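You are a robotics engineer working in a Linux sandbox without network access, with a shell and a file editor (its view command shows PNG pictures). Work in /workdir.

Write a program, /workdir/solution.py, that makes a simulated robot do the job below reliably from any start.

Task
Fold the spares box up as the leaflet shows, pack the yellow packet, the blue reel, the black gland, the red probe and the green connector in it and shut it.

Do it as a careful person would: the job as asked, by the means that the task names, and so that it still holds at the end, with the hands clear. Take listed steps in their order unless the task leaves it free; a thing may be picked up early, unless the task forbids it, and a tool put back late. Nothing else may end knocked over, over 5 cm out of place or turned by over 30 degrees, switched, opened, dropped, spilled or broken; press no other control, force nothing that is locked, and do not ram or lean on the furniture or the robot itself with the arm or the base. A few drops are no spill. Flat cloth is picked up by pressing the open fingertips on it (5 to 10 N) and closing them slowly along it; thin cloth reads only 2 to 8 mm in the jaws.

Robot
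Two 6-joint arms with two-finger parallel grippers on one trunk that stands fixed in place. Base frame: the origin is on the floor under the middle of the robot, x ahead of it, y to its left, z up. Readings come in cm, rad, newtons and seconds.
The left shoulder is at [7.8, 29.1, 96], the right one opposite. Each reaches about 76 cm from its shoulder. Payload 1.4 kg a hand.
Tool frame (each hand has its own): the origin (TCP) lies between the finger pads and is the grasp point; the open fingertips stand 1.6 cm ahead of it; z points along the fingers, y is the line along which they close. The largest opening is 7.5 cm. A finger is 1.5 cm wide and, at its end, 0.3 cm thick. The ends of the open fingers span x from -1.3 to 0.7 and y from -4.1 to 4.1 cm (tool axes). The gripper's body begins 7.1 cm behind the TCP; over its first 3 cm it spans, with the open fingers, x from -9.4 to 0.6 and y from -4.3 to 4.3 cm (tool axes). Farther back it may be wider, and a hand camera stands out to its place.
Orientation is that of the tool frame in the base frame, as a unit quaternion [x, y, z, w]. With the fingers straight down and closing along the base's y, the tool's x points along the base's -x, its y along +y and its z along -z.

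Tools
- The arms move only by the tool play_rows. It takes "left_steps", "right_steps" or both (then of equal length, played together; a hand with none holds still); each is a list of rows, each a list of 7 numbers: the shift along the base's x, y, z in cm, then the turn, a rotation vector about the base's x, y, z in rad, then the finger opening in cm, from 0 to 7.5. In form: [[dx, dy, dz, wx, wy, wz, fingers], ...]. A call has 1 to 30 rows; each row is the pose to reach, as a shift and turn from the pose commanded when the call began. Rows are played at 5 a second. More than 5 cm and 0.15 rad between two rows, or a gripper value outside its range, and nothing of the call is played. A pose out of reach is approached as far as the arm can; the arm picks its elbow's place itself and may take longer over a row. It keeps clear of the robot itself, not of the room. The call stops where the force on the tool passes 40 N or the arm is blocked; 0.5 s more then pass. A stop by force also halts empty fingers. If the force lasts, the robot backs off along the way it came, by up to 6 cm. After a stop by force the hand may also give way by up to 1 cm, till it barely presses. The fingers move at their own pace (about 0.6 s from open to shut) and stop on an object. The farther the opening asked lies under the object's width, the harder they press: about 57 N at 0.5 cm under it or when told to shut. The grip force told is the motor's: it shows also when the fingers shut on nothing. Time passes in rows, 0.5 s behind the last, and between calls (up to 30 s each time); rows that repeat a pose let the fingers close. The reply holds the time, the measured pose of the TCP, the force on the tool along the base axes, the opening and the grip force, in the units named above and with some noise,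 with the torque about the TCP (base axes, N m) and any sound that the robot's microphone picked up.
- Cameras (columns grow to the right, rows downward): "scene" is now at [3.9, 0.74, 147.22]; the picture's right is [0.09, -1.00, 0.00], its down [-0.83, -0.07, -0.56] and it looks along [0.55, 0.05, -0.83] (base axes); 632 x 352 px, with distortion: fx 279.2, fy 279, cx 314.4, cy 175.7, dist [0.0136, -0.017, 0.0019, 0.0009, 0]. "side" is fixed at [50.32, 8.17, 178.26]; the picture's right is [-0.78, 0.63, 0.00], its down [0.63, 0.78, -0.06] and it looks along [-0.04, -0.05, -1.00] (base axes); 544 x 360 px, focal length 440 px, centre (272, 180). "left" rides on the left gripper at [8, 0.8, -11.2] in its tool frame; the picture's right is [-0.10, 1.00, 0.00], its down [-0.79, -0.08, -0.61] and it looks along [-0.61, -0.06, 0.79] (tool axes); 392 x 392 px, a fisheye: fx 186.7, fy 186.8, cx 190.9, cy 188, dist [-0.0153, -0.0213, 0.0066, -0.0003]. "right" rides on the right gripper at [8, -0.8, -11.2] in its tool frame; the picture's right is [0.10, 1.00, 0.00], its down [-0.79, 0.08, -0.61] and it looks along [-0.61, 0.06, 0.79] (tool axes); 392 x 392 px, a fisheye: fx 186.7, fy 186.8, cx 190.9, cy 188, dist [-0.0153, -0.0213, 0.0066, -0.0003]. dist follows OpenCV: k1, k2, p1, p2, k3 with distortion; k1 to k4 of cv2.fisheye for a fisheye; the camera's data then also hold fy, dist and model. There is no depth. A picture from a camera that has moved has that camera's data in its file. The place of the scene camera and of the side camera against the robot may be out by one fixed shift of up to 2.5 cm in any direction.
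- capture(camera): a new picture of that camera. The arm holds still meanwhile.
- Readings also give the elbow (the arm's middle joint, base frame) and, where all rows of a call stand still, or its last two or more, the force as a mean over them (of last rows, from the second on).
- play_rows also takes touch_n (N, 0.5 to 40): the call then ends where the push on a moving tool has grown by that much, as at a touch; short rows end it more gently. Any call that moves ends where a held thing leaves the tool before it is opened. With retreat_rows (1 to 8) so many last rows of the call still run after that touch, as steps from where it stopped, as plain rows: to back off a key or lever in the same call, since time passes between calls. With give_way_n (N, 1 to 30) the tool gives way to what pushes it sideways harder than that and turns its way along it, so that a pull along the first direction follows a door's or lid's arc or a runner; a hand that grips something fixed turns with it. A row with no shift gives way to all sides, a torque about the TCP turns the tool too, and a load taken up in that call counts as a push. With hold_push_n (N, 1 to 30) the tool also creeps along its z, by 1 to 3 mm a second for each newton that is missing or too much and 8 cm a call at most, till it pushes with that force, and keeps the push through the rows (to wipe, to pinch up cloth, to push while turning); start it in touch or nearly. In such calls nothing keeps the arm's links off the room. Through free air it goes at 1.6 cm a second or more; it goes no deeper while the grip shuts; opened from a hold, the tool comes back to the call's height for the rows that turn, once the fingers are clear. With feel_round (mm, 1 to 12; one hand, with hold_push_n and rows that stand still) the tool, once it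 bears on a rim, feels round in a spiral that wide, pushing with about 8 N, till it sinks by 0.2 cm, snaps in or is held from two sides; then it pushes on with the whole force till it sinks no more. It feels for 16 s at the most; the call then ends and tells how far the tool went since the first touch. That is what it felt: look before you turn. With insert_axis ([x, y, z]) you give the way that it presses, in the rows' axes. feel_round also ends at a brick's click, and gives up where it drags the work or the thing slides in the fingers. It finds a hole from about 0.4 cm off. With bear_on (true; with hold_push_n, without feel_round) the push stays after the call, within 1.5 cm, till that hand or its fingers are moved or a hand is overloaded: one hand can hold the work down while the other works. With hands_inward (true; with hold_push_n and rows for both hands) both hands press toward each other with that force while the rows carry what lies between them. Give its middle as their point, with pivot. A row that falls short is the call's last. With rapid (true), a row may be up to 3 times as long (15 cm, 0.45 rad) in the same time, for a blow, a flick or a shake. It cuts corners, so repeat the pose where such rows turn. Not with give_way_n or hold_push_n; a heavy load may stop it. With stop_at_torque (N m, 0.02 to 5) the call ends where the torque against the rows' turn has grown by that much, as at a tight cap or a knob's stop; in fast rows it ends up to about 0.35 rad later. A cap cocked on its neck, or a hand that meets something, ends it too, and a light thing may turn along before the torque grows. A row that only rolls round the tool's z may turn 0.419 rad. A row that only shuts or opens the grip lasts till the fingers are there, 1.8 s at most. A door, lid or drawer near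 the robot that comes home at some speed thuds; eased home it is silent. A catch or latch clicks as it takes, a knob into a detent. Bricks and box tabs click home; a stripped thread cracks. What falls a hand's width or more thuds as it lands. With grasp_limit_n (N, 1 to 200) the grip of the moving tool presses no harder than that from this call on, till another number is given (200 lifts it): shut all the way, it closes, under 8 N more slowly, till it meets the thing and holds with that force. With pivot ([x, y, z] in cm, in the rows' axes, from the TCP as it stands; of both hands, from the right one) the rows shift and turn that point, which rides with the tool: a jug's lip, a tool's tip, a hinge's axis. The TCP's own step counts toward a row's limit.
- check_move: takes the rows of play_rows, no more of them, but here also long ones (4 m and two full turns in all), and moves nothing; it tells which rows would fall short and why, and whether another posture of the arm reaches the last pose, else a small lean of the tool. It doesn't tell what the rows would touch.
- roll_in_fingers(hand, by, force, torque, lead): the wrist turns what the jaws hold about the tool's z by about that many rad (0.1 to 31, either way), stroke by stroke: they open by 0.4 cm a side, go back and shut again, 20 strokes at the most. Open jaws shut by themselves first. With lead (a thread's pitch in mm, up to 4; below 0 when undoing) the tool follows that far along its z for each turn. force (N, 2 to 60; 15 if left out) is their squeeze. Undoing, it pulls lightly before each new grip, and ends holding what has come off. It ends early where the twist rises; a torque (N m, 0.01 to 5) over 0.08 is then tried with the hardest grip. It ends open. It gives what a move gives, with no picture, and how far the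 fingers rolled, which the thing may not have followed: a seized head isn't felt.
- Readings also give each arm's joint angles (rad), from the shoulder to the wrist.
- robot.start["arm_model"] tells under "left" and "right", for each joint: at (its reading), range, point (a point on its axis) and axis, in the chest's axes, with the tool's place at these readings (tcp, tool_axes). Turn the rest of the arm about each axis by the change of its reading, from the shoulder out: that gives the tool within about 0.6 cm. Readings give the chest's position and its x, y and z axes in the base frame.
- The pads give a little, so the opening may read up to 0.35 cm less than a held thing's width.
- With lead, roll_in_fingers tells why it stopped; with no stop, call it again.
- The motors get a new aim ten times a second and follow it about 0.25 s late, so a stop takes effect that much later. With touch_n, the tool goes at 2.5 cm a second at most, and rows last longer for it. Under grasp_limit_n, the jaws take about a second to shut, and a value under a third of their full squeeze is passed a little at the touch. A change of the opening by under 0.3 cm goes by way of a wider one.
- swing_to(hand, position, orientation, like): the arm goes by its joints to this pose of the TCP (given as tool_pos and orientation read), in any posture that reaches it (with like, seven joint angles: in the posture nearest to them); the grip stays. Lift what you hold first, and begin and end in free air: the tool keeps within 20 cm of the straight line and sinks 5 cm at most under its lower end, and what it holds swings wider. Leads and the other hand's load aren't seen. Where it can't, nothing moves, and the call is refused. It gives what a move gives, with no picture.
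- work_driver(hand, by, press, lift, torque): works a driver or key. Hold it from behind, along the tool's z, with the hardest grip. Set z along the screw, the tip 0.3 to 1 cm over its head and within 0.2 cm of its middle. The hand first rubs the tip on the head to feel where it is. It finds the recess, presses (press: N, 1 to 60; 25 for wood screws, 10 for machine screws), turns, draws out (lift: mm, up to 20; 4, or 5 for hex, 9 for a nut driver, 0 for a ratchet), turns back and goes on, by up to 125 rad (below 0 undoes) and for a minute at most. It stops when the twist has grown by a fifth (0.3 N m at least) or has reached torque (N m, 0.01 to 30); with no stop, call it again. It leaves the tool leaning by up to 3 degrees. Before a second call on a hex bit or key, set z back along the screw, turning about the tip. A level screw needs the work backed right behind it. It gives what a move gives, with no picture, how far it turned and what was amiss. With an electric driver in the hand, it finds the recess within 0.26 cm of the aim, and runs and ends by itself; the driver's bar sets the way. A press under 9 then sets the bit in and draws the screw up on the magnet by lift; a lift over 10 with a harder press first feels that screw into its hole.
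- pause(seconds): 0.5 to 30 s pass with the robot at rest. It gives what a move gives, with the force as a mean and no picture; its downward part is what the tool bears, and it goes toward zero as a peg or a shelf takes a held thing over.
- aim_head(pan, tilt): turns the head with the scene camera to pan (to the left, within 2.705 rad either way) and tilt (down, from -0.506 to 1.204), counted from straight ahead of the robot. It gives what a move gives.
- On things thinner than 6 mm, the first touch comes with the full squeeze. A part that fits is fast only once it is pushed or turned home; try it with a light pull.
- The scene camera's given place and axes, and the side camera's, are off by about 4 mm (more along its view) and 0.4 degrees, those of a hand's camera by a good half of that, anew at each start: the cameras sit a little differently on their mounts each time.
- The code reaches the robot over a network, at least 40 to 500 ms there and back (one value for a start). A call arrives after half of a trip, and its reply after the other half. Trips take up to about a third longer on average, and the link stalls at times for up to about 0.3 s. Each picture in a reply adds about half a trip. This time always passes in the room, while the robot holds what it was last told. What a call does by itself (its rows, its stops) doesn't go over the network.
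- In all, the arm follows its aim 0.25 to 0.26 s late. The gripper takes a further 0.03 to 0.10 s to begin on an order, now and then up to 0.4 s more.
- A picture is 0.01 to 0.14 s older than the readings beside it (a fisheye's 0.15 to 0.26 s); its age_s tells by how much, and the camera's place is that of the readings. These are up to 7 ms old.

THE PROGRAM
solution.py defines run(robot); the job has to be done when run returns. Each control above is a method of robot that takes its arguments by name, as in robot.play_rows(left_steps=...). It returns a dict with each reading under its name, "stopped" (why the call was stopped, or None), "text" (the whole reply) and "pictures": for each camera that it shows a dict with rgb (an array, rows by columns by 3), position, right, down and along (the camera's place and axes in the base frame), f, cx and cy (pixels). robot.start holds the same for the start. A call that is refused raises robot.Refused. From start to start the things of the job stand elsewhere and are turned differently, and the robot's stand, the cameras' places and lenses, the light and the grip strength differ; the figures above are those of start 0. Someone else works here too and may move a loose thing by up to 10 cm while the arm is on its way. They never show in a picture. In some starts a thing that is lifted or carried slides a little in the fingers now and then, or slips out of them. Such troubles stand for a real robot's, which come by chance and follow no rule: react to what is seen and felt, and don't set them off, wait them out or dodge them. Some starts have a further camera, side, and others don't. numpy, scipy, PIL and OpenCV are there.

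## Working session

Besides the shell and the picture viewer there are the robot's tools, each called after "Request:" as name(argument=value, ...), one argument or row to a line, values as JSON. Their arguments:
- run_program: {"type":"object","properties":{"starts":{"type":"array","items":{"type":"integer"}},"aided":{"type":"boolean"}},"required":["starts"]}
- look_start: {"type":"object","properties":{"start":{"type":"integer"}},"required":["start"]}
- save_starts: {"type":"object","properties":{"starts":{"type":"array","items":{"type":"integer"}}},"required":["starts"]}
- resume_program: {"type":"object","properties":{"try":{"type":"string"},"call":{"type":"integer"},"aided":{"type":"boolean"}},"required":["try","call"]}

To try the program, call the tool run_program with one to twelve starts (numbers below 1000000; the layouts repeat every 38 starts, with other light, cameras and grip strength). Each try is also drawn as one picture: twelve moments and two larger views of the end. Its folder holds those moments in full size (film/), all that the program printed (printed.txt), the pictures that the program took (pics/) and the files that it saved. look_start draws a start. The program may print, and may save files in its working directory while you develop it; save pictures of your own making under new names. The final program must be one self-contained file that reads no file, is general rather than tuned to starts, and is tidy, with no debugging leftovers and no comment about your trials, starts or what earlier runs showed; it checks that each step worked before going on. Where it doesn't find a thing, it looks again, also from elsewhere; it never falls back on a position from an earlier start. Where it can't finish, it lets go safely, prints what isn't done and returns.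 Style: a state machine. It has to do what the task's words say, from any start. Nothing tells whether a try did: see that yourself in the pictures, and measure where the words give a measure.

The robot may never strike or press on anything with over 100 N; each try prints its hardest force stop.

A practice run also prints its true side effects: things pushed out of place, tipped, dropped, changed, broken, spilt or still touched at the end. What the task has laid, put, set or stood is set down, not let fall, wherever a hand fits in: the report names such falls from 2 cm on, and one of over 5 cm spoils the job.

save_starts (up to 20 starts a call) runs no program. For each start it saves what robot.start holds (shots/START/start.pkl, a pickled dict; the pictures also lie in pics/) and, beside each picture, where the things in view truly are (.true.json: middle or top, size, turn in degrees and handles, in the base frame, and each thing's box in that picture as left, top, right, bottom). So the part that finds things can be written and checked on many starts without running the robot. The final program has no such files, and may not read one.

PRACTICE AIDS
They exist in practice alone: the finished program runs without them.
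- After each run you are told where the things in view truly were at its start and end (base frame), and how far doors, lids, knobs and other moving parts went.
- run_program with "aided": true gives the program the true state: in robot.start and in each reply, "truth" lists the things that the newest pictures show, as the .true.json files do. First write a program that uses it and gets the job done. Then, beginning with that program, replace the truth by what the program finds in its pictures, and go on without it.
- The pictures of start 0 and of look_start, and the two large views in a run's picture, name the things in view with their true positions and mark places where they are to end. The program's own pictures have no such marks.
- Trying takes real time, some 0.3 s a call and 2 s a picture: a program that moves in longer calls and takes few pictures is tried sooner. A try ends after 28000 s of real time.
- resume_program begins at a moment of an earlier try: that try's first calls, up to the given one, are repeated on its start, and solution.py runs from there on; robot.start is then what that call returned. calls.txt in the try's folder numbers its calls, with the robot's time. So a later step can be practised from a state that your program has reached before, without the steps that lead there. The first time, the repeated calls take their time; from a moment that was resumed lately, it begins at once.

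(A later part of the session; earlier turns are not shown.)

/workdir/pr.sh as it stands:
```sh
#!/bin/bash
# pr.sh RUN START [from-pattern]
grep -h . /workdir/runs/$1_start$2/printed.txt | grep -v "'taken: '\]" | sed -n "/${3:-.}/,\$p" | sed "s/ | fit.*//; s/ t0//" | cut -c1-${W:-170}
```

```bash
cd /workdir && cat p/8_job.py
```

```text
# ------------------------------------------------------------------ the job

class State(Enum):
    SURVEY = 'finding the box and the parts'
    CLEAR = 'making room for the box'
    SIDES = 'folding up the sides'
    EARS = 'folding in the ears'
    FRONT = 'rolling over the front wall'
    WINGS = 'folding in the wings and the flap'
    LID = 'raising the lid'
    PACK = 'packing the parts'
    SHUT = 'shutting the box'
    DONE = 'done'
    RECOVER = 'backing off'
    GIVE_UP = 'giving up'


# The angles at which the hinges should come to rest while the box stands open.
OPEN = ({name: 86 if 'side' in name else 101 if 'wing' in name else 92 for name in HINGES} |
        {'front wall': 90, 'wall top': 84, 'inner wall': 96, 'back wall': 38, 'lid': 10, 'flap': 60})
# Spots round the flat blank that the fingers need as well.
FINGER_ROOM = np.vstack([lattice((-5, 0, 5), (-21,), (0,)), lattice((-15.8, 15.8), (-5, -2, 2, 5), (0,)),
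                         lattice((-14.3, 14.3), (18, 21, 23), (0,)), lattice((-3, 0, 3), (31.8,), (0,))])


def wished(*names):
    return {name: OPEN[name] for name in names}


def corners(part, place):
    half = vec(*part.size) / 2
    return apply(place, part.body * (1, 1, 0) if part.round else lattice((-half[0], 0, half[0]), (-half[1], half[1]), (0,)))


class Job:
    """A state machine. Each state's handler does one thing, looks at the result and names the next state."""

    def __init__(self, robot):
        self.rig = Rig(robot)
        self.bench = Bench(self.rig)
        self.hands = None
        self.tries = Counter()
        self.unpacked = list(PARTS)
        self.state = self.step = State.SURVEY   # the step is the last state that was part of the job proper
        self.trouble = None

    def run(self):
        while self.state is not State.DONE:
            if self.state not in (State.RECOVER, State.GIVE_UP):
                self.step = self.state
            try:
                self.state = getattr(self, self.state.name.lower())()
            except Stopped:
                self.state = State.RECOVER
            except Stuck as trouble:
                self.state, self.trouble = State.GIVE_UP, trouble

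    def may(self, what, limit):
        """Counts a try and tells whether it is within the limit."""
        self.tries[what] += 1
        return self.tries[what] <= limit

    def must(self, what, limit):
        if not self.may(what, limit):
            raise Stuck(f'{what} failed')

    @property
    def angles(self):
        return self.bench.box.angles

    @property
    def lid_slope(self):
        return self.angles['back wall'] + self.angles['lid']

    def free_hands(self):
        """Lifts both hands off the work and sets down what they carry where it came from."""
        self.tries['blocked'] += 1
        for arm in self.rig.arms[::(-1) ** self.tries['blocked']]:
            homeward = unit((arm.chain.shoulder - arm.reading()[:3, 3]) * (1, 1, 0))
            arm.rise(0 if arm.load else min(WIDE, arm.gap + 1.5), homeward * 4 * (self.tries['blocked'] > 1))
        for arm in self.rig.arms:
            if arm.load:
                self.hands.put(arm, arm.load)

    def recover(self):
        """Frees the hands after a move was cut short, and looks at what has come of it."""
        self.must('backing off', 40)
        self.free_hands()
        if self.step is not State.SURVEY:
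            self.bench.look()
        self.tries['blocked'] = 0
        return self.step

    def give_up(self):
        steps = list(State)
        undone = [state.value for state in steps[steps.index(self.step):steps.index(State.DONE)]]
        print(f'Stopped because {self.trouble}. Not done: {", ".join(undone)}.')
        if self.unpacked:
            print(f'Not packed: {", ".join(part.name for part in self.unpacked)}.')
        for _ in range(3):
            with suppress(Stopped):
                self.free_hands()
                self.bench.overview()
                break
        return State.DONE

    def survey(self):
        bench = self.bench
        self.must('the calibration', 4)
        if not bench.calibrate(bench.find_blank()):
            return State.SURVEY
        self.hands = Hands(bench)
        bench.map_table(bench.overview())
        bench.find_parts(PARTS)
        bench.map_table(bench.overview())
        return State.CLEAR

    def work_pose(self, sides=False, near=False):
        """Where the box is best worked on, at its sides or elsewhere; near is for work that needs table under
        its near edge."""
        bench, sense = self.bench, self.hands.sense
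        x, y, yaw = (38.5, 5, 8) if sides else (40, 0, 0)
        return table_pose(max(min(x, bench.leaflet - (20 if sides else 17.5)), bench.front_edge + (10 if near else 6)),
                          min(y * sense, bench.left_edge - 29 + 9 * sense), 90 + (90 + yaw) * sense)

    def bring(self, sides=False, near=False):
        goal = self.work_pose(sides, near)
        for _ in range(3):
            change = difference(self.bench.box.pose, goal)
            if abs(change[0]) < 1.6 and abs(change[1]) < 2.5 and abs(change[5]) < 0.07:
                return
            with self.bench.working({}):
                self.hands.drag(goal)

    def arms_for(self, part):
        return sorted(self.rig.arms, key=lambda arm: norm(self.bench.places[part][:3, 3] - arm.chain.shoulder))

    def free_spots(self, part, arm, busy, relay):
        """Spots on the table for a part, the best first: clear of the busy points, uncrowded and in easy reach.
        A relay spot lies between the two arms, on the blank too while that is flat."""
        spots, room = PLAN[::3, ::3].reshape(-1, 3), self.bench.room[::3, ::3].ravel()
        others = [self.bench.places[other][:3, 3] for other in self.unpacked if other is not part]
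        room = np.minimum(room, cdist(spots, np.reshape(others, (-1, 3))).min(1, initial=99) - 3.5)
        distance = norm((spots - arm.chain.shoulder)[:, :2])
        leeway = np.full(len(spots), 99) if relay and self.step is State.CLEAR else busy.query(spots[:, :2])[0]
        leeway = leeway - part.size[0] / 2
        cost = (np.maximum(0, 4 - leeway) + 1.5 * np.maximum(0, 6 - room) + 0.3 * np.maximum(0, np.abs(distance - 38) - 10) +
                0.05 * norm(spots - (vec(40, 0, TABLE) if relay else self.bench.places[part][:3, 3])) * (1 + 5 * relay))
        usable = (room > 3.5) & (leeway > 1.7) & (distance < 56)
        return spots[usable][np.argsort(cost[usable])[:120]]

    def set_aside(self, part, busy):
        """Moves a part to a free spot from which it can be packed, or else to where the other hand can take it on."""
        bench, hands, place = self.bench, self.hands, self.bench.places[part]
        around, grips = {'obstacles': bench.box.surface()}, {}
        headings = [heading for heading in range(0, 360, 15) if part.size[0] < 6 or abs(sind(heading)) < 0.8]
        options = sorted(product(headings, (10, 25, -8, 38, 45, 50)),
                         key=lambda o: abs(o[1] - 8) + (not part.round) * (45 * abs(sind(2 * o[0])) + 20 * abs(sind(o[0]))))
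        for arm in self.arms_for(part):
            grips[arm] = arm.choose(partial(hands.grasp, part, place), options, 1, **around)
        for relay, (arm, (grip, margin)) in product((False, True), grips.items()):
            spots, taker = self.free_spots(part, arm, busy, relay), arm.other if relay else arm
            for spot, skew in product(spots[:len(spots) * (margin > 0.1)], (0, 35, -35, 70, -70, 100, -100)):
                goal = table_pose(*spot[:2], bearing(spot - arm.chain.shoulder) - grip[0] + skew)
                goal[2, 3] += CARD * (norm(around['obstacles'] - spot).min() < 2)
                ways = hands.grasp(part, goal, *grip)
                if arm.margin(ways, **around) > min(margin, 1.2) - 0.1 and self.can_take(taker, part, goal, relay):
                    if hands.pick(arm, part, grip) and hands.put(arm, ways[1]):
                        bench.places[part] = goal
                    bench.find_parts(self.unpacked)
                    return
        raise Stuck(f'the {part.name} is out of reach')

    def can_take(self, arm, part, place, only_take):
        if only_take:
            return any(arm.margin(self.hands.grasp(part, place, heading, 25)) > 1.5 for heading in (0, 180))
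        return self.packing(arm, part, place, 1.4) is not None

    def packing(self, arm, part, place, needed):
        """The grip with which the arm can take a part from that place to its slot, and its pose there; or None."""
        hands = self.hands
        box = self.bench.box if self.step is State.PACK else Box(self.work_pose(near=True), OPEN)
        slot = apply(box.pose, (part.slot[0] * hands.sense, part.slot[1], CARD))
        azimuth = bearing(-hands.own_end(arm) if part.round else -hands.sense * X)

        def goal(heading):
            return pose(box.pose[:3, :3] @ turn(Z, azimuth - heading), slot)

        def plan(*grip):
            return hands.grasp(part, place, *grip) + hands.grasp(part, goal(grip[0]), *grip)

        options = [(heading, tilt) for tilt in (18, 8, 28, 36) for heading in range(0, 360, 45 if part.round else 180)]
        grip, margin = arm.choose(plan, options, 1.4, obstacles=box.surface())
        return (grip, goal(grip[0])) if margin >= needed else None

    def clear(self):
        """Sets aside each part that lies where the box will go, or that could not be packed from where it lies."""
        bench = self.bench
        blank = Box(np.eye(4)).surface()
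        goals = [self.work_pose(sides, near) for sides in (True, False) for near in (True, False)]
        path = [blend(bench.box.pose, goal, share) for goal in goals[:2] for share in np.linspace(0, 1, 6)]
        busy = cKDTree(np.vstack([apply(T, blank) for T in path + goals] + [apply(T, FINGER_ROOM) for T in goals])[:, :2])
        for part in PARTS:
            place = bench.places[part]
            in_the_way = busy.query(corners(part, place)[:, :2])[0].min() < 1.1
            if in_the_way or not any(self.packing(arm, part, place, 1) for arm in self.arms_for(part)):
                if self.may(f'setting aside the {part.name}', 5):
                    self.set_aside(part, busy)
                    return State.CLEAR
        bench.look()
        return State.SIDES

    def start_crease(self, arm, name, sides):
        """Gives a panel that lies too flat for a finger one more stroke. Tells whether it needed one."""
        angle = max(0, self.angles[name])
        if angle > (10.5 if name == 'wall top' else 15 if self.tries[f'creasing the {name}'] >= 4 else 20):
            return False
        self.must(f'creasing the {name}', 12)
        self.bring(sides, near=PANELS[name].hinge[0] * self.hands.sense > 0)
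        with self.bench.working({name: 13 if name == 'wall top' else angle + 18}):
            self.hands.pinch_up(arm, name, angle)
        return True

    def sides(self):
        hands, names = self.hands, ('left side', 'right side')[::int(self.hands.sense)]
        if any(self.start_crease(hands.front_arm, name, True) for name in ('wall top', *names)):
            return State.SIDES
        for name, arm in zip(names, (hands.front_arm, hands.lid_arm)):
            if self.angles[name] < 81 and self.may(f'folding the {name}', 3):
                self.bring(sides=True)
                with self.bench.working(wished(name) | {ear: -10 for ear in HINGES if PANELS[ear].parent == name}):
                    hands.hold_down(arm.other, 9.5 * hands.own_end(arm.other)[1])
                    hands.push_over(arm, name, 153, 18, 13 + 3 * self.tries[f'folding the {name}'])
                    arm.other.rise()
                return State.SIDES
            if self.angles[name] < 70:
                raise Stuck(f'the {name} does not stay up')
        return State.EARS

    def ears(self):
        hands = self.hands
        for end, arm, y in (('back', hands.lid_arm, -10.5), ('front', hands.front_arm, 4.5)):
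            names = [name for name in (f'left {end} ear', f'right {end} ear') if self.angles[name] < 76]
            if names:
                self.must(f'folding in the {end} ears', 4)
                self.bring()
                with self.bench.working(wished('left side', 'right side', *names) | {'wall top': 13}):
                    if end == 'front' and self.angles['wall top'] > 24 - 7 * (self.tries['folding in the front ears'] > 1):
                        hands.hold_down(arm, -15)
                        arm.rise()
                    hands.hold_down(arm.other, y)
                    for name in names:
                        hands.fold_ear(arm, name)
                    arm.other.rise()
                return State.EARS
        return State.FRONT

    def front(self):
        hands, locked = self.hands, wished('front wall', 'wall top', 'inner wall')
        if self.angles['front wall'] > 78 and self.angles['wall top'] + self.angles['inner wall'] > 160:
            if self.rig.clicks >= 2 or not self.may('pressing the wall top', 2):
                return State.WINGS
            with self.bench.working(locked):
                hands.press_wall_top()
            return State.FRONT
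        self.must('locking the front wall', 5)
        self.bring()
        self.rig.clicks = 0
        with self.bench.working(locked):
            hands.hold_down(hands.lid_arm, 4.5)
            hands.roll_front()
            hands.lock_front()
            hands.lid_arm.rise()
        return State.FRONT

    def wings(self):
        hands, names = self.hands, ('left wing', 'right wing', 'flap')
        if any(self.start_crease(hands.lid_arm, name, False) for name in names):
            return State.WINGS
        for name in names:
            # The wings have to drop into the box freely; the flap keeps its spring, which holds the lid shut.
            if self.angles[name] < (45 if name == 'flap' else 85):
                self.must(f'folding the {name}', 5)
                self.bring()
                with self.bench.working(wished(name)):
                    if name == 'flap':
                        hands.hold_down(hands.front_arm, 14.5)
                        hands.push_over(hands.lid_arm, name, 97 + 7 * self.tries['folding the flap'], 20)
                    else:
                        hands.hold_down(hands.front_arm, 10.5, 22)
                        hands.push_over(hands.lid_arm, name, 165, 16, 9.5)
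                    hands.front_arm.rise()
                return State.WINGS
        return State.LID

    def lid(self):
        hands = self.hands
        if self.lid_slope > (36 if self.tries['raising the lid'] < 4 else 20):
            return State.PACK
        self.must('raising the lid', 7)
        if self.lid_slope < 6:
            self.bring(near=True)
        self.rig.headroom = TABLE + 20
        low = self.lid_slope < 16
        with self.bench.working({'back wall': 20, 'lid': 5, 'flap': self.angles['flap']} if low else wished('back wall', 'lid')):
            hands.hold_down(hands.front_arm, -1, 38)
            if low:
                hands.lift_lid()
            else:
                hands.raise_lid()
            hands.front_arm.rise()
        return State.LID

    def inside(self, part, slack):
        """Whether a part lies in the box and, but for that slack, out of the way of the wings and the flap."""
        x, y, _ = apply(inverse(self.bench.box.pose), corners(part, self.bench.places[part])).T
        return np.abs(x).max() < 7.8 + slack and -5.3 - slack < y.min() and y.max() < 7 + slack

    def pack(self):
        if not self.unpacked:
            return State.SHUT
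        bench, hands, part = self.bench, self.hands, self.unpacked[0]
        self.must(f'packing the {part.name}', 7)
        for arm in self.arms_for(part):
            if plan := self.packing(arm, part, bench.places[part], 0.5):
                grip, goal = plan
                above, way = hands.grasp(part, goal, *grip)
                with bench.working({}):
                    laid = hands.pick(arm, part, grip) and hands.put(arm, way)
                    if laid:
                        bench.places[part] = goal
                        arm.go(replace(above, gap=None), above, hold=2)
                        bench.locate(part, arm)
                if not laid:
                    bench.find_parts(self.unpacked)
                if self.inside(part, 0 if self.tries[f'packing the {part.name}'] < 4 else 2):
                    self.unpacked.remove(part)
                return State.PACK
        self.set_aside(part, cKDTree(bench.box.surface()[:, :2]))
        return State.PACK

    def shut(self):
        if self.lid_slope > 171:
            return State.DONE
        if self.lid_slope <= 20:
            return State.LID
        self.must('shutting the lid', 5)
        self.rig.headroom = TABLE + 22
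        with self.bench.working({'back wall': 88, 'lid': 94, 'flap': 86}):
            self.hands.lower_lid()
            self.hands.tuck_flap()
            self.rig.pause(5)
        return State.SHUT


def run(robot):
    Job(robot).run()
```

```bash
cd /workdir && cat p/2_arm.py; cat x1.py; cat src/devjob.py
```

```text
# ------------------------------------------------------------------ arms

JOINT_LOW = vec(-2.583, -1.536, 0.035, -1.536, 0.035, -2.059)
JOINT_HIGH = vec(1.2, 2.059, 3.054, 1.536, 3.107, 2.059)
SERVO_STIFFNESS = vec(80, 80, 80, 10, 10, 10)                    # N m per rad
JOINT_FLEX = np.radians([0.15, 0.04, 0.06, 0.48, 0.48, 0.48])    # rad per N m, unseen by the motors
WIDE = 7.5
TIP = vec(0.15, 0, 1.58)


def lattice(xs, ys, zs):
    return np.array(list(product(xs, ys, zs)), float)


# The hand above its fingers, as centres of small balls in the tool frame.
HAND = np.vstack([lattice((-8.4, -6.4, -4.4, -2.4, -0.4), (-3.5, -1.2, 1.2, 3.5), (-8, -10)),
                  lattice((-6.4, -2.4), (-2, 2), (-12, -14.5, -17, -19.5)),
                  lattice((7.5, 9), (-1, 1), (-11, -13)), lattice((0, 2.5, 5), (0,), (-14,)),
                  lattice((-5, -7), (0,), (-5.5,))])
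HAND_AND_FINGERS = np.vstack([HAND, lattice((-0.3,), (0,), (1, -1, -3, -5)), lattice((-2.5,), (0,), (-2.5, -5))])


def finger_section(back):
    """The corners of the shut fingers that far behind their tips, from TIP."""
    half = np.interp(back, (0, 1.58, 3.58, 7.1), (0.3, 0.7, 1.3, 2.3))
    slant = np.interp(back, (0, 1.58, 4.1, 5.8, 7.1), (-0.4, -2, -4, -6, -9.5))
    return lattice((0.7, slant), (half, -half), (TIP[2] - back,)) - TIP


FINGERS = np.vstack([finger_section(back) for back in np.arange(0, 7.1, 0.2)])


@dataclass
class Way:
    """A waypoint: the true tool pose, the opening and the force to exert at a point of the tool."""
    pose: np.ndarray
    gap: float = None
    push: np.ndarray = field(default_factory=lambda: np.zeros(3))
    at: np.ndarray = field(default_factory=TIP.copy)

    @classmethod
    def to(cls, point, R, gap=None, push=(0, 0, 0), at=TIP):
        return cls(pose(R, point - R @ at), gap, np.array(push, float), at)

    def moved(self, shift, gap=None):
        """The same waypoint, shifted and without force."""
        return Way(pose(None, shift) @ self.pose, self.gap if gap is None else gap, at=self.at)

    @property
    def point(self):
        return apply(self.pose, self.at)


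class Chain:
    """The kinematics of one arm as its motors see it."""

    def __init__(self, model, side):
        moving = [0, 1, 3, 4, 5, 6]
        chest = pose(None, (0, 0, 96))
        u, _, vt = np.linalg.svd(np.array(model['tool_axes']).T)
        self.side = side
        self.shoulder = vec(6, 30 * side, 96)
        self.zero = np.array(model['at'])[moving]
        self.points = apply(chest, np.array(model['point'])[moving])
        self.axes = unit(np.array(model['axis'])[moving])
        self.tool = chest @ pose(u @ vt, model['tcp'])

    def forward(self, q):
        """The tool pose and each joint's place and axis."""
        T, points, axes = np.eye(4), [], []
        for point, axis, angle in zip(self.points, self.axes, q - self.zero):
            points.append(apply(T, point))
            axes.append(T[:3, :3] @ axis)
            R = rotation(axis * angle)
            T = T @ pose(R, point - R @ point)
        return T @ self.tool, np.array(points), np.array(axes)

    def backward(self, T):
        """The joint angles for tool poses, how much reach is left over, and where the wrist's two big joints are."""
        x, y, z, p = (T[..., :3, k] for k in range(4))
        wrist = p - 16.63 * z - 4.4 * x - self.shoulder
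        azimuth = np.arctan2(wrist[..., 1], wrist[..., 0])
        c, s = np.cos(azimuth), np.sin(azimuth)
        pitch = np.arctan2(-z[..., 2], z[..., 0] * c + z[..., 1] * s)
        pitch = np.where(pitch < -np.pi / 2, pitch + 2 * np.pi, pitch)
        out = np.hypot(wrist[..., 0], wrist[..., 1]) - 2 - 7.4 * np.cos(pitch)
        up = wrist[..., 2] + 7.4 * np.sin(pitch)
        upper, fore, span = 26.4, 25.22, np.hypot(out, up)
        bend = np.arccos(np.clip((span ** 2 - upper ** 2 - fore ** 2) / (2 * upper * fore), -1, 1))
        shoulder = np.pi / 2 - np.arctan2(up, out) - np.arctan2(fore * np.sin(bend), upper + fore * np.cos(bend))
        elbow = bend + 0.2402
        yaw = np.arcsin(np.clip(z[..., 1] * c - z[..., 0] * s, -1, 1))
        normal = np.stack([np.sin(pitch) * c, np.sin(pitch) * s, np.cos(pitch)], -1)
        roll = np.arctan2((y * normal).sum(-1), -(x * normal).sum(-1))
        q = np.stack([-self.side * azimuth, shoulder, elbow, pitch + np.pi / 2 - shoulder - elbow,
                      np.pi / 2 + self.side * yaw, -self.side * roll], -1)
        from_trunk = np.hypot(np.maximum(0, (out + 2) * c - 9), np.maximum(0, up + 8)) - 4.5
        reach = np.min([upper + fore - span, from_trunk, 15 * np.minimum(q - JOINT_LOW, JOINT_HIGH - q).min(-1)], 0)
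        return q, reach, self.shoulder + np.vstack([wrist, np.stack([(out + 2) * c, (out + 2) * s, up], -1)])

    def torques(self, q, loads):
        """The joint torques in N m from loads given as (link, point, force)."""
        _, points, axes = self.forward(q)
        return sum((axes * np.cross(point - points, force)).sum(1) * (np.arange(6) <= link)
                   for link, point, force in loads) / 100

    def flex(self, q, push, at):
        """How far the links bend under their weight and under a push of the tool."""
        T, points, _ = self.forward(q)
        return JOINT_FLEX * self.torques(q, [(1, points[1:3].mean(0), -14.7 * Z), (2, points[2:4].mean(0), -9.8 * Z),
                                             (3, points[4], -7.8 * Z), (5, apply(T, (-3, 0, -10)), -8.8 * Z),
                                             (5, apply(T, at), -push)])

    def displaced(self, T, q, change):
        return self.forward(q + change)[0] @ inverse(self.forward(q)[0]) @ T


class Arm:
    """One arm, moved in true poses: its calibration, its give and its friction are made up for here."""

    # The likely size of its errors: six joint offsets, the camera's mount, the shoulder's place and tilt.
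    ERRORS = np.r_[np.radians([1, 1, 1, 2.5, 2.5, 2.5]), 0.3, 0.3, 0.4, np.radians([0.3] * 3), [1.5] * 3,
                   np.radians([1, 1])]

    def __init__(self, rig, name, side):
        self.rig, self.name, self.side = rig, name, side
        self.chain = Chain(rig.readings['arm_model'][name], side)
        self.set_errors(np.zeros(len(self.ERRORS)))
        self.trim = np.zeros(6)
        self.command, self.opening = self.reading(), min(WIDE, self.gap)
        self.adrift = True      # the commanded pose is only roughly known
        self.other = None
        self.pressing = None    # the waypoint at which it holds the box down
        self.load = None        # while it carries a part: the waypoint at which it took it

    def set_errors(self, errors):
        shoulder = pose(None, self.chain.shoulder)
        self.offsets, self.mount = errors[:6], nudge(errors[6:12])
        self.base = shoulder @ nudge(np.r_[errors[12:], 0]) @ inverse(shoulder)

    def read(self, what):
        return self.rig.readings[f'{self.name}_{what}']

    @property
    def gap(self):
        return self.read('finger_gap')

    def reading(self):
        return pose(Rotation.from_quat(self.read('orientation')).as_matrix(), self.read('tool_pos'))

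    def pose(self, push=np.zeros(3), reading=None):
        """Where the tool truly is."""
        T = self.reading() if reading is None else reading
        q = self.chain.backward(T)[0]
        return self.base @ self.chain.displaced(T, q, self.offsets + self.chain.flex(q, push, TIP))

    def hides(self, eye, point):
        """Whether the hand is in the way from the eye to the point."""
        fingers = [lattice((0,), (side * (self.gap / 2 + 0.3),), (1, -0.5, -2, -3.5, -5)) for side in (1, -1)]
        rays = apply(self.pose(), np.vstack([HAND, *fingers])) - eye
        sight = unit(point - eye)
        return ((rays @ sight > 8) & (norm(np.cross(rays, sight)) < 1.5)).any()

    def joints(self, T):
        return self.chain.backward(inverse(self.base) @ T)[0]

    def aim(self, way):
        """The pose to command so that the tool comes to the waypoint and pushes as asked."""
        T, q = inverse(self.base) @ way.pose, self.joints(way.pose)
        load = self.chain.torques(q, [(5, apply(T, way.at), way.push)])
        change = self.trim - self.offsets - self.chain.flex(q, way.push, way.at) + load / SERVO_STIFFNESS
        return self.chain.displaced(T, q, change)

    def eased(self, way):
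        """The waypoint with no more force than the arm can exert there without being taken for blocked."""
        lag = norm(self.aim(way)[:3, 3] - self.aim(Way(way.pose))[:3, 3])
        return replace(way, push=way.push * min(1, 9 / max(lag, 1)))

    def margin(self, ways, obstacles=np.zeros((0, 3))):
        """The least room left by reach, joint ranges, the robot's body, the things around and the other arm."""
        poses = np.array([way.pose for way in ways])
        _, reach, wrist = self.chain.backward(inverse(self.base) @ poses)
        if reach.min() < -1:
            return reach.min()
        pushing = self.chain.backward(np.array([self.aim(way) for way in ways]))[1]
        hand, whole = (np.vstack([apply(T, points) for T in poses]) for points in (HAND, HAND_AND_FINGERS))
        other = self.other.pose()
        other_hand, other_wrist = apply(other, HAND_AND_FINGERS), self.other.chain.backward(other)[2]
        return min(reach.min(), pushing.min(), self.rig.clearance(hand).min() - 1.5,
                   self.rig.clearance(wrist).min() - 5.5, cdist(whole, other_hand).min() - 2.5,
                   cdist(wrist, other_hand).min() - 6.5, cdist(whole, other_wrist).min() - 6.5,
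                   cdist(hand, obstacles).min(initial=99) - 1.8, cdist(wrist, obstacles).min(initial=99) - 6)

    def choose(self, plan, options, enough=1.5, **around):
        """The first option whose waypoints leave enough room, or else the one that leaves most."""
        self.trim = np.zeros(6)
        best, most = None, -np.inf
        for option in options:
            margin = self.margin(plan(*option), **around)
            if margin > most:
                best, most = option, margin
            if most >= enough:
                break
        return best, most

    def plan(self, plan, options, enough=1.5):
        return plan(*self.choose(plan, options, enough)[0])

    def go(self, *ways, **options):
        return self.rig.move({self: ways}, **options)

    def follow(self, *ways, **options):
        """Goes through the waypoints, even if the card slips from between the fingers on the way."""
        for _ in range(5):
            reached = self.go(*ways, **options)
            if reached is None:
                break
            ways = ways[min(reached + 1, len(ways) - 1):]

    def grip(self, gap, **options):
        """Moves only the fingers."""
        return self.rig.move({self: [Way(None, gap)]}, **options)

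    def settle(self, way, limit=0.04):
        """Goes to a waypoint and trims away what friction and unforeseen forces leave, by up to that many rad."""
        self.go(way, hold=1)
        for _ in range(4):
            T = self.pose(way.push)
            if norm(apply(T, way.at) - way.point) < 0.15 and norm(difference(T, way.pose)[3:]) < 0.02:
                break
            self.trim = np.clip(self.trim + 0.8 * (self.joints(way.pose) - self.joints(T)), -limit, limit)
            self.go(way, hold=1)

    def press(self, way):
        """Sets the fingertips down at the waypoint and leaves them pushing."""
        self.travel(way.moved(8 * Z))
        self.settle(way.moved(0.8 * Z))
        self.go(way.moved(-0.5 * Z), way, step=0.4, hold=1, grasp_limit_n=200)
        self.pressing = way

    def rise(self, gap=None, shift=(0, 0, 0)):
        self.trim, self.pressing = np.zeros(6), None
        way = Way(self.pose())
        self.go(way.moved(0.8 * Z, gap), way.moved(4 * Z - 4 * way.pose[:3, 2] + shift))

    def resync(self):
        """Makes the commanded pose known again; for free air."""
        self.command = T = self.reading()
        try:
            self.rig.take(self.rig.robot.swing_to(
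                hand=self.name, position=T[:3, 3].tolist(), like=self.read('joint angles'),
                orientation=Rotation.from_matrix(T[:3, :3]).as_quat().tolist()))
            self.adrift = False
        except self.rig.robot.Refused:
            pass

    def aloft(self, T, height):
        """The pose lifted to the height, tilted as far as it takes to stay in reach, and drawn back from the shelf."""
        position = T[:3, 3] + Z * max(0, height - apply(T, TIP)[2])
        axis = np.cross(position - self.chain.shoulder, Z)
        poses = np.array([pose(turn(axis, angle) @ T[:3, :3], position) for angle in range(0, 42, 3)])
        _, reach, wrist = self.chain.backward(inverse(self.base) @ poses)
        best = np.argmax(np.minimum(np.minimum(reach, 1.2), self.rig.clearance(wrist).reshape(2, -1).min(0) - 5))
        points = np.vstack([apply(poses[best], HAND), wrist[best::len(poses)] + (4, 4, 0)])[:, :2]
        return pose(None, (X + Y) * min(0, (self.rig.shelf - points).max(1).min() - 2)) @ poses[best]

    def route(self, way, height):
        """Waypoints up, across by the joints and down to the goal."""
        self.trim = np.zeros(6)
        start, end = self.aloft(self.pose(), height), self.aloft(way.pose, height)
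        first, last = self.joints(start), self.joints(end)
        shares = np.linspace(0, 1, int(np.abs(last - first).max() / 0.18) + 2)[1:-1]
        between = [self.aloft(self.base @ self.chain.forward(first + (last - first) * share)[0], height)
                   for share in shares]
        return [Way(T) for T in (start, *between)] + [Way(end, way.gap), way]

    def travel(self, way, height=None):
        return self.rig.travel({self: way}, height)


class Rig:
    """The robot: its readings, its two arms and its cameras."""

    def __init__(self, robot):
        self.robot, self.readings = robot, dict(robot.start)
        self.arms = self.left, self.right = Arm(self, 'left', 1), Arm(self, 'right', -1)
        self.left.other, self.right.other = self.right, self.left
        self.head = np.eye(4)
        self.headroom = TABLE + 12      # fingertips at this height pass over all that is on the table
        self.horizon = [0], [np.inf]    # for each y, the x at which the leaflet stands
        self.shelf = vec(999, 999)      # the near corner of what stands beside the table
        self.clicks = 0

    def clearance(self, points):
        """How far these points keep from the robot's body, the table, the leaflet and the shelf."""
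        x, y, z = points.T
        return np.min([np.maximum(x - 16, z - 89.5), z - TABLE, np.interp(y, *self.horizon) + 0.2 * (z - TABLE) + 1.5 - x,
                       (self.shelf - points[:, :2]).max(1)], 0)

    def take(self, reply):
        self.readings.update(reply)
        self.clicks += reply.get('heard', '').count('click')
        return reply

    def pause(self, seconds):
        self.take(self.robot.pause(seconds=seconds))

    def view(self, arm=None):
        """A new picture from a hand's camera, or else from the head's."""
        camera = arm.name if arm else 'scene'
        view = View(self.take(self.robot.capture(camera=camera))['pictures'][camera], arm)
        view.pose = self.camera_pose(view)
        return view

    def camera_pose(self, view):
        if view.arm is None:
            return view.nominal @ self.head
        return view.arm.pose(reading=view.reading) @ view.arm.mount @ inverse(view.reading) @ view.nominal

    def travel(self, goals, height=None):
        routes = {}
        for arm, way in goals.items():
            routes[arm] = arm.route(way, height or self.headroom)
            if arm.adrift:
                arm.go(routes[arm][0], hold=1)
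                arm.resync()
        return self.move(routes, step=4)

    @staticmethod
    def rows(paths, step, ramp):
        """Cuts paths into rows short enough to be played: the waypoint's number and each arm's pose and opening."""
        rows, now = [], {arm: (arm.command, arm.opening) for arm in paths}
        for number in range(max(len(path) for path in paths.values())):
            goal, count = {}, 1
            for arm, path in paths.items():
                way, (T, gap) = path[min(number, len(path) - 1)], now[arm]
                goal[arm] = (T if way.pose is None else arm.aim(way), gap if way.gap is None else way.gap)
                change = difference(T, goal[arm][0])
                count = max(count, norm(change[:3]) / step, norm(change[3:]) / 0.135,
                            ramp * abs(goal[arm][1] - gap) / 0.9)
            for share in np.linspace(0, 1, int(np.ceil(count)) + 1)[1:]:
                row = {}
                for arm in paths:
                    gap = now[arm][1] + (goal[arm][1] - now[arm][1]) * (share if ramp else 1)
                    last = rows[-1][1][arm][1] if rows else arm.opening
                    # A very small change of the opening would go by way of a wider one.
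                    row[arm] = (blend(now[arm][0], goal[arm][0], share), last if abs(gap - last) < 0.33 else gap)
                rows.append((number, row))
            now = goal
        return rows

    def move(self, paths, step=3.0, hold=0, ramp=False, **options):
        """Plays the arms' paths together. Returns the number of the waypoint at which a held thing
        left the fingers, or None; raises Stopped when a hand ran into something."""
        rows = self.rows(paths, step, ramp)
        rows += rows[-1:] * hold
        for start in range(0, len(rows), 30):
            part = rows[start:start + 30]
            steps = {f'{arm.name}_steps': [[*difference(arm.command, row[arm][0]).tolist(),
                                            float(np.clip(row[arm][1], 0, WIDE))] for _, row in part] for arm in paths}
            reply = self.take(self.robot.play_rows(**steps, **options))
            for arm in paths:
                arm.command, arm.opening = part[-1][1][arm]
                arm.adrift |= any('reach' in key for key in reply)
            if reply['stopped']:
                found = re.search(r'row (\d+)', reply['stopped'])
                number, row = part[min(int(found.group(1)), len(part)) - 1 if found else -1]
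                for arm in self.arms:
                    arm.command, arm.adrift = arm.reading(), True
                    arm.opening = row[arm][1] if arm in row else arm.opening
                if 'left the tool' not in reply['stopped']:
                    raise Stopped(reply['stopped'])
                for arm in self.arms:
                    if arm.pressing and arm not in paths:
                        arm.go(arm.pressing, step=1)
                return number
        return None
D.cache=True
N=('back wall','lid','flap','left wing','right wing','front wall')
F=('front wall','wall top','inner wall','left side','right side','left front ear','right front ear')
def note(s,tag):
    front=tag.split()[0] in ('rolled','down','squeezed','relaxed','pressed','dragged','let')
    who=s.lid_arm if tag in('pressed','dragged','lifted','raised') else s.front_arm
    snap(tag+' '+str(s.fingertips(who)),F if front else N,cams=(None,s.lid_arm if front else s.front_arm))
Hands.note=note
"dev harness: truth overrides + logging"
import sys,os,time,pickle,traceback,zlib; sys.path.insert(0,'/workdir/src')
import final
from final import *
np.set_printoptions(precision=1,suppress=True,linewidth=200)
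TN={h:'spares box '+h.replace('wing','lid wing').replace('flap','lid flap') for h in HINGES}
AB={h:''.join(w[0] for w in h.split()).upper() for h in HINGES}; AB['flap']='FL'; AB['lid']='LID'
KNOWN=set(pickle.load(open('/workdir/shots/0/start.pkl','rb')))|{'truth'}
START=int(os.getcwd().split('start')[-1].split('_')[0]) if 'start' in os.getcwd() else 33
class D: T={}; fresh=set(); G=np.eye(4); log=[]; job=None; cache=False; n=0
def P(*a,**k): print(*a,**k,flush=True)
_take=Rig.take
def take(s,r):
    D.n+=1
    for t in r.get('truth',[]): D.T[t['name']]=t; D.fresh.add(t['name'])
    odd=[k+': '+str(v)[:150] for k,v in r.items() if k not in KNOWN and 'mean' not in k and 'allow a turn' not in k and 'stop' not in k and k!='taken']
    if odd: P('   !',D.n,str(odd).split('can: ')[-1].replace('the arm would meet','meets').replace('(1 is at the shoulder)','')[:110])
    if r['stopped']: P('   STOP',D.n,r['stopped'][11:80],r['left_force'],r['right_force'])
    return _take(s,r)
Rig.take=take
_move=Rig.move
def move(s,paths,*a,**k):
    err=None; D.moving=True
    try: return _move(s,paths,*a,**k)
    finally:
        fr=sys._getframe(1); names=[]
        while fr and len(names)<5: names.append(fr.f_code.co_name); fr=fr.f_back
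        R=s.readings
        with open('trace.pkl','ab') as f: pickle.dump(dict(n=D.n,t=R['clock'],who=names,box=D.job.bench.box and D.job.bench.box.pose,k=k,text=R['text'][:0],stop=R['stopped'],
          arms={x.name:dict(goal=(paths[x][-1].pose,paths[x][-1].gap,paths[x][-1].push,paths[x][-1].at) if x in paths else None,pose=x.pose(paths[x][-1].push if x in paths else np.zeros(3)),cmd=x.command,read=x.reading(),gap=x.gap,ff=x.read('finger_force'),force=x.read('force'),q=x.read('joint angles')) for x in s.arms}),f)
Rig.move=move
def truebox():
    b=D.T['spares box']; yaw=b['yaw']; c=vec(*b['centre']); e=[]
    for n,y in (('lid flap',25.57),('lid',12.27),('inner wall',-12.93)):
        t=D.T.get('spares box '+n)
        if t and t['name'] in D.fresh:
            d=turn(Z,-yaw)@(vec(*t['pivot'])-c)
            if abs(d[1]-y)<.3: e.append((-d[0]/y,y*y))
    if e: yaw+=np.clip(np.degrees(sum(a*w for a,w in e)/(60+sum(w for a,w in e))),-.5,.5)
    return D.G@table_pose(c[0],c[1],yaw)
def trueangles():
    A={h:D.T[TN[h]]['now'] for h in HINGES if TN[h] in D.T}
    for n,k,L in (('lid','back wall',5.12),('wall top','front wall',5.13)):
        if TN[k] not in D.fresh and TN[n] in D.fresh and 'spares box' in D.fresh:
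            b=D.T['spares box']; d=turn(Z,-b['yaw'])@(vec(*D.T[TN[n]]['pivot'])-vec(*b['centre'])); A[k]=D.T[TN[k]]['now']=bearing((abs(d[1])-7.15,d[2]))
    return A
def angstr(names=HINGES):
    A=trueangles(); b=D.T.get('spares box')
    return ' '.join('%s=%.0f%s'%(AB[h],A[h],'' if TN[h] in D.fresh else '?') for h in names if h in A and abs(A[h])>1.5)+(' @%.1f,%.1f,%.0f t%s'%(*b['centre'][:2],b['yaw']%360,b['tilt']) if b else '')
def trueplace(part):
    t=D.T[part.name]; return D.G@table_pose(*t['centre'][:2],t['yaw']+90*(t['size'][0]<t['size'][1]))
_init=View.__init__
def init(s,p,arm): _init(s,p,arm); s.raw=p
View.__init__=init
def packv(v): return dict(pic={k:x for k,x in v.raw.items() if k!='rgb'},png=cv2.imencode('.png',v.raw['rgb'])[1],pose=v.pose,arm=v.arm and v.arm.name,tools=[a.pose() for a in D.job.rig.arms])
def log(kind,views,**k):
    with open('log.pkl','ab') as f: pickle.dump(dict(kind=kind,n=D.n,views=[packv(v) for v in views],T=dict(D.T),fresh=set(D.fresh),G=D.G,**k),f)
def snap(tag,names=HINGES,cams=(None,)):
    D.fresh=set(); rig=D.job.rig
    views=[rig.view(c) for c in cams]
    log('snap',views,tag=tag,true=(truebox(),trueangles()))
    P('    ',tag,angstr(names),'gap %.2f f%.0f'%(D.job.hands.front_arm.gap,D.job.hands.front_arm.read('finger_force')),rig.left.read('force'),rig.right.read('force'))
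_cal=Bench.calibrate
def calibrate(s,ov):
    f='/workdir/cal/new_%d.pkl'%START
    if os.path.exists(f) and D.cache:
        c=Calibration(s.rig,s.box); c.first_guess,e=pickle.load(open(f,'rb')); c.first_guess=Box(c.first_guess); c.misfits(e); s.box=c.box; ok=True
    else:
        ok=_cal(s,ov); c=D.cal
        P('cal',ok,list(Counter(o.view.arm and o.view.arm.name for o in c.outlines).values()),'rms %.2f'%np.mean([np.sqrt(np.mean(m**2)) for m in c.misfits(c.errors)[:-2]]),[m.round(1) for m in c.misfits(c.errors)[-2:]])
        if ok: pickle.dump((c.first_guess.pose,c.errors),open(f,'wb'))
    if 'spares box' in D.T:
        D.G=np.eye(4); D.G=s.box.pose@inverse(D.B0)
    P('table front %.1f left %.1f leaflet %.1f G'%(s.front_edge,s.left_edge,s.leaflet),(s.box.pose[:2,3]-D.B0[:2,3]) if 'spares box' in D.T else '','t=%.0f'%s.rig.readings['clock']); return ok
Bench.calibrate=calibrate
_ci=Calibration.__init__
def ci(s,*a): _ci(s,*a); D.cal=s
Calibration.__init__=ci
_fb=Bench.find_blank
def fb(s):
    v=_fb(s)
    if 'spares box' in D.T: D.G=np.eye(4); D.B0=truebox()
    return v
Bench.find_blank=fb
_watch=Bench.watch
def watch(s,*a): D.fresh=set(); D.views=_watch(s,*a); return D.views
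Bench.watch=watch
_measure=final.measure
def measure(views,box,hoped):
    new,share=_measure(views,box,hoped); msg=''
    if 'spares box' in D.T:
        A=trueangles(); T=truebox(); e=difference(T,new.pose); log('look',views,before=(box.pose,box.angles),hoped=hoped,true=(T,A),got=(new.pose,new.angles))
        names=[h for h in HINGES if h in hoped or abs(A.get(h,0)-new.angles[h])>9 and TN[h] in D.fresh]
        msg=' '.join('%s=%.0f/%.0f%s'%(AB[h],new.angles[h],A.get(h,0),'' if TN[h] in D.fresh else '?') for h in names)
        if norm(e[:3])>.45 or abs(e[5])>.025: msg+=' POSE %.1f %.1f %.1f'%(e[0],e[1],np.degrees(e[5]))
        if D.T['spares box']['tilt']>2: msg+=' TILT %d'%D.T['spares box']['tilt']
    else:
        log('look',views,before=(box.pose,box.angles),hoped=hoped,got=(new.pose,new.angles)); msg=' '.join('%s=%.0f'%(AB[h],new.angles[h]) for h in hoped)
    P('  look %.0fs'%D.job.rig.readings['clock'],msg,'@%.1f,%.1f,%.0f'%(*new.pose[:2,3],bearing(new.pose[:,0])%360),'share %.2f'%share*int(share<.6))
    return new,share
final.measure=measure
def parterr(s,p):
    if p.name not in D.fresh: return ''
    e=inverse(trueplace(p))@s.places[p]; a=0 if p.round else (bearing(e[:,0])+90)%180-90
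    return ' ERR %s %.1f %.1f %.0f'%(p.name[:3],*e[:2,3],a) if norm(e[:2,3])>.8 or abs(a)>12 else ''
_spot=Bench.spot
def spot(s,v,p,*a):
    r=_spot(s,v,p,*a); D.worth=r[0]; D.seen.append('%s%.2f'%(p.name[:3],r[0]))
    if v is not D.lastview: D.lastview=v; log('spot',[v],part=p.name,around=a[0],box=(s.box.pose,s.box.angles))
    return r
Bench.spot=spot; D.lastview=None; D.seen=[]
_fp=Bench.find_parts
def find_parts(s,parts):
    D.fresh=set(); D.seen=[]; first=not s.places
    try: _fp(s,parts)
    finally: P('  parts',*(D.seen if first or len(D.seen)>len(parts) else ()),*('%.0f,%.0f'%tuple(s.places[p][:2,3])+parterr(s,p) for p in parts if p in s.places))
Bench.find_parts=find_parts
_loc=Bench.locate
def locate(s,part,arm):
    D.fresh=set(); old=s.places[part]; r=_loc(s,part,arm); b=inverse(s.box.pose)@s.places[part]; moved=norm(old[:3,3]-s.places[part][:3,3])
    if D.worth<.65 or moved>1.2 or parterr(s,part) or norm(b[:2,3])<8: P('  locate %.2f moved %.1f box(%.1f %.1f %.0f)'%(D.worth,moved,*b[:2,3],bearing(b[:,0])),parterr(s,part))
    return r
Bench.locate=locate
def traced(cls,name):
    f=getattr(cls,name)
    def g(s,*a,**k):
        P(name,*[x.name if hasattr(x,'name') else np.round(x,1) if isinstance(x,(float,np.floating)) else '' if isinstance(x,(Way,np.ndarray,cKDTree)) else x for x in a]); r=f(s,*a,**k)
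        if isinstance(r,(bool,np.bool_)) and not r: P('   ->',r)
        return r
    setattr(cls,name,g)
for n in 'drag pinch_up push_over fold_ear roll_front lock_front press_wall_top lift_lid raise_lid lower_lid tuck_flap pick put'.split(): traced(Hands,n)
traced(Job,'recover'); traced(Job,'set_aside')
_choose=Arm.choose
def choose(s,plan,options,enough=1.5,**k):
    o,m=_choose(s,plan,options,enough,**k)
    if not k and (m<1 or len(o)>2): P('   <%s %s %.1f>'%(s.name,tuple(np.round(x,1).item() if not isinstance(x,str) else x for x in o),m))
    return o,m
Arm.choose=choose
def main(robot,cls=Job):
    t=time.time()
    for x in robot.start.get('truth',[]): D.T[x['name']]=x
    try: D.job=cls(robot); D.job.run()
    except Stuck as e: P('STUCK',e)
    except Exception: P(traceback.format_exc())
    P('FINAL',D.job.step.name,D.job.trouble,angstr())
    P('END sim %.0f real %.0f cpu %.0f'%(D.job.rig.readings['clock'],time.time()-t,time.process_time()),'\n'*3000)
```

```bash
cd /workdir && W=230 ./pr.sh 060 2 'SHUT' | head -60; ls runs/060_start2 | head -60
```

```text
FINAL SHUT shutting the lid failed FW=90 WT=81 IW=98 BW=54 LID=67 FL=79 LS=89? LFE=90 LBE=162? LW=109? RS=89 RFE=90 RBE=172? RW=104 @40.8,8.3,182
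END sim 2087 real 1281 cpu 116 
calls.txt
film
film.png
log.pkl
pics
printed.txt
solution.py
trace.pkl
```

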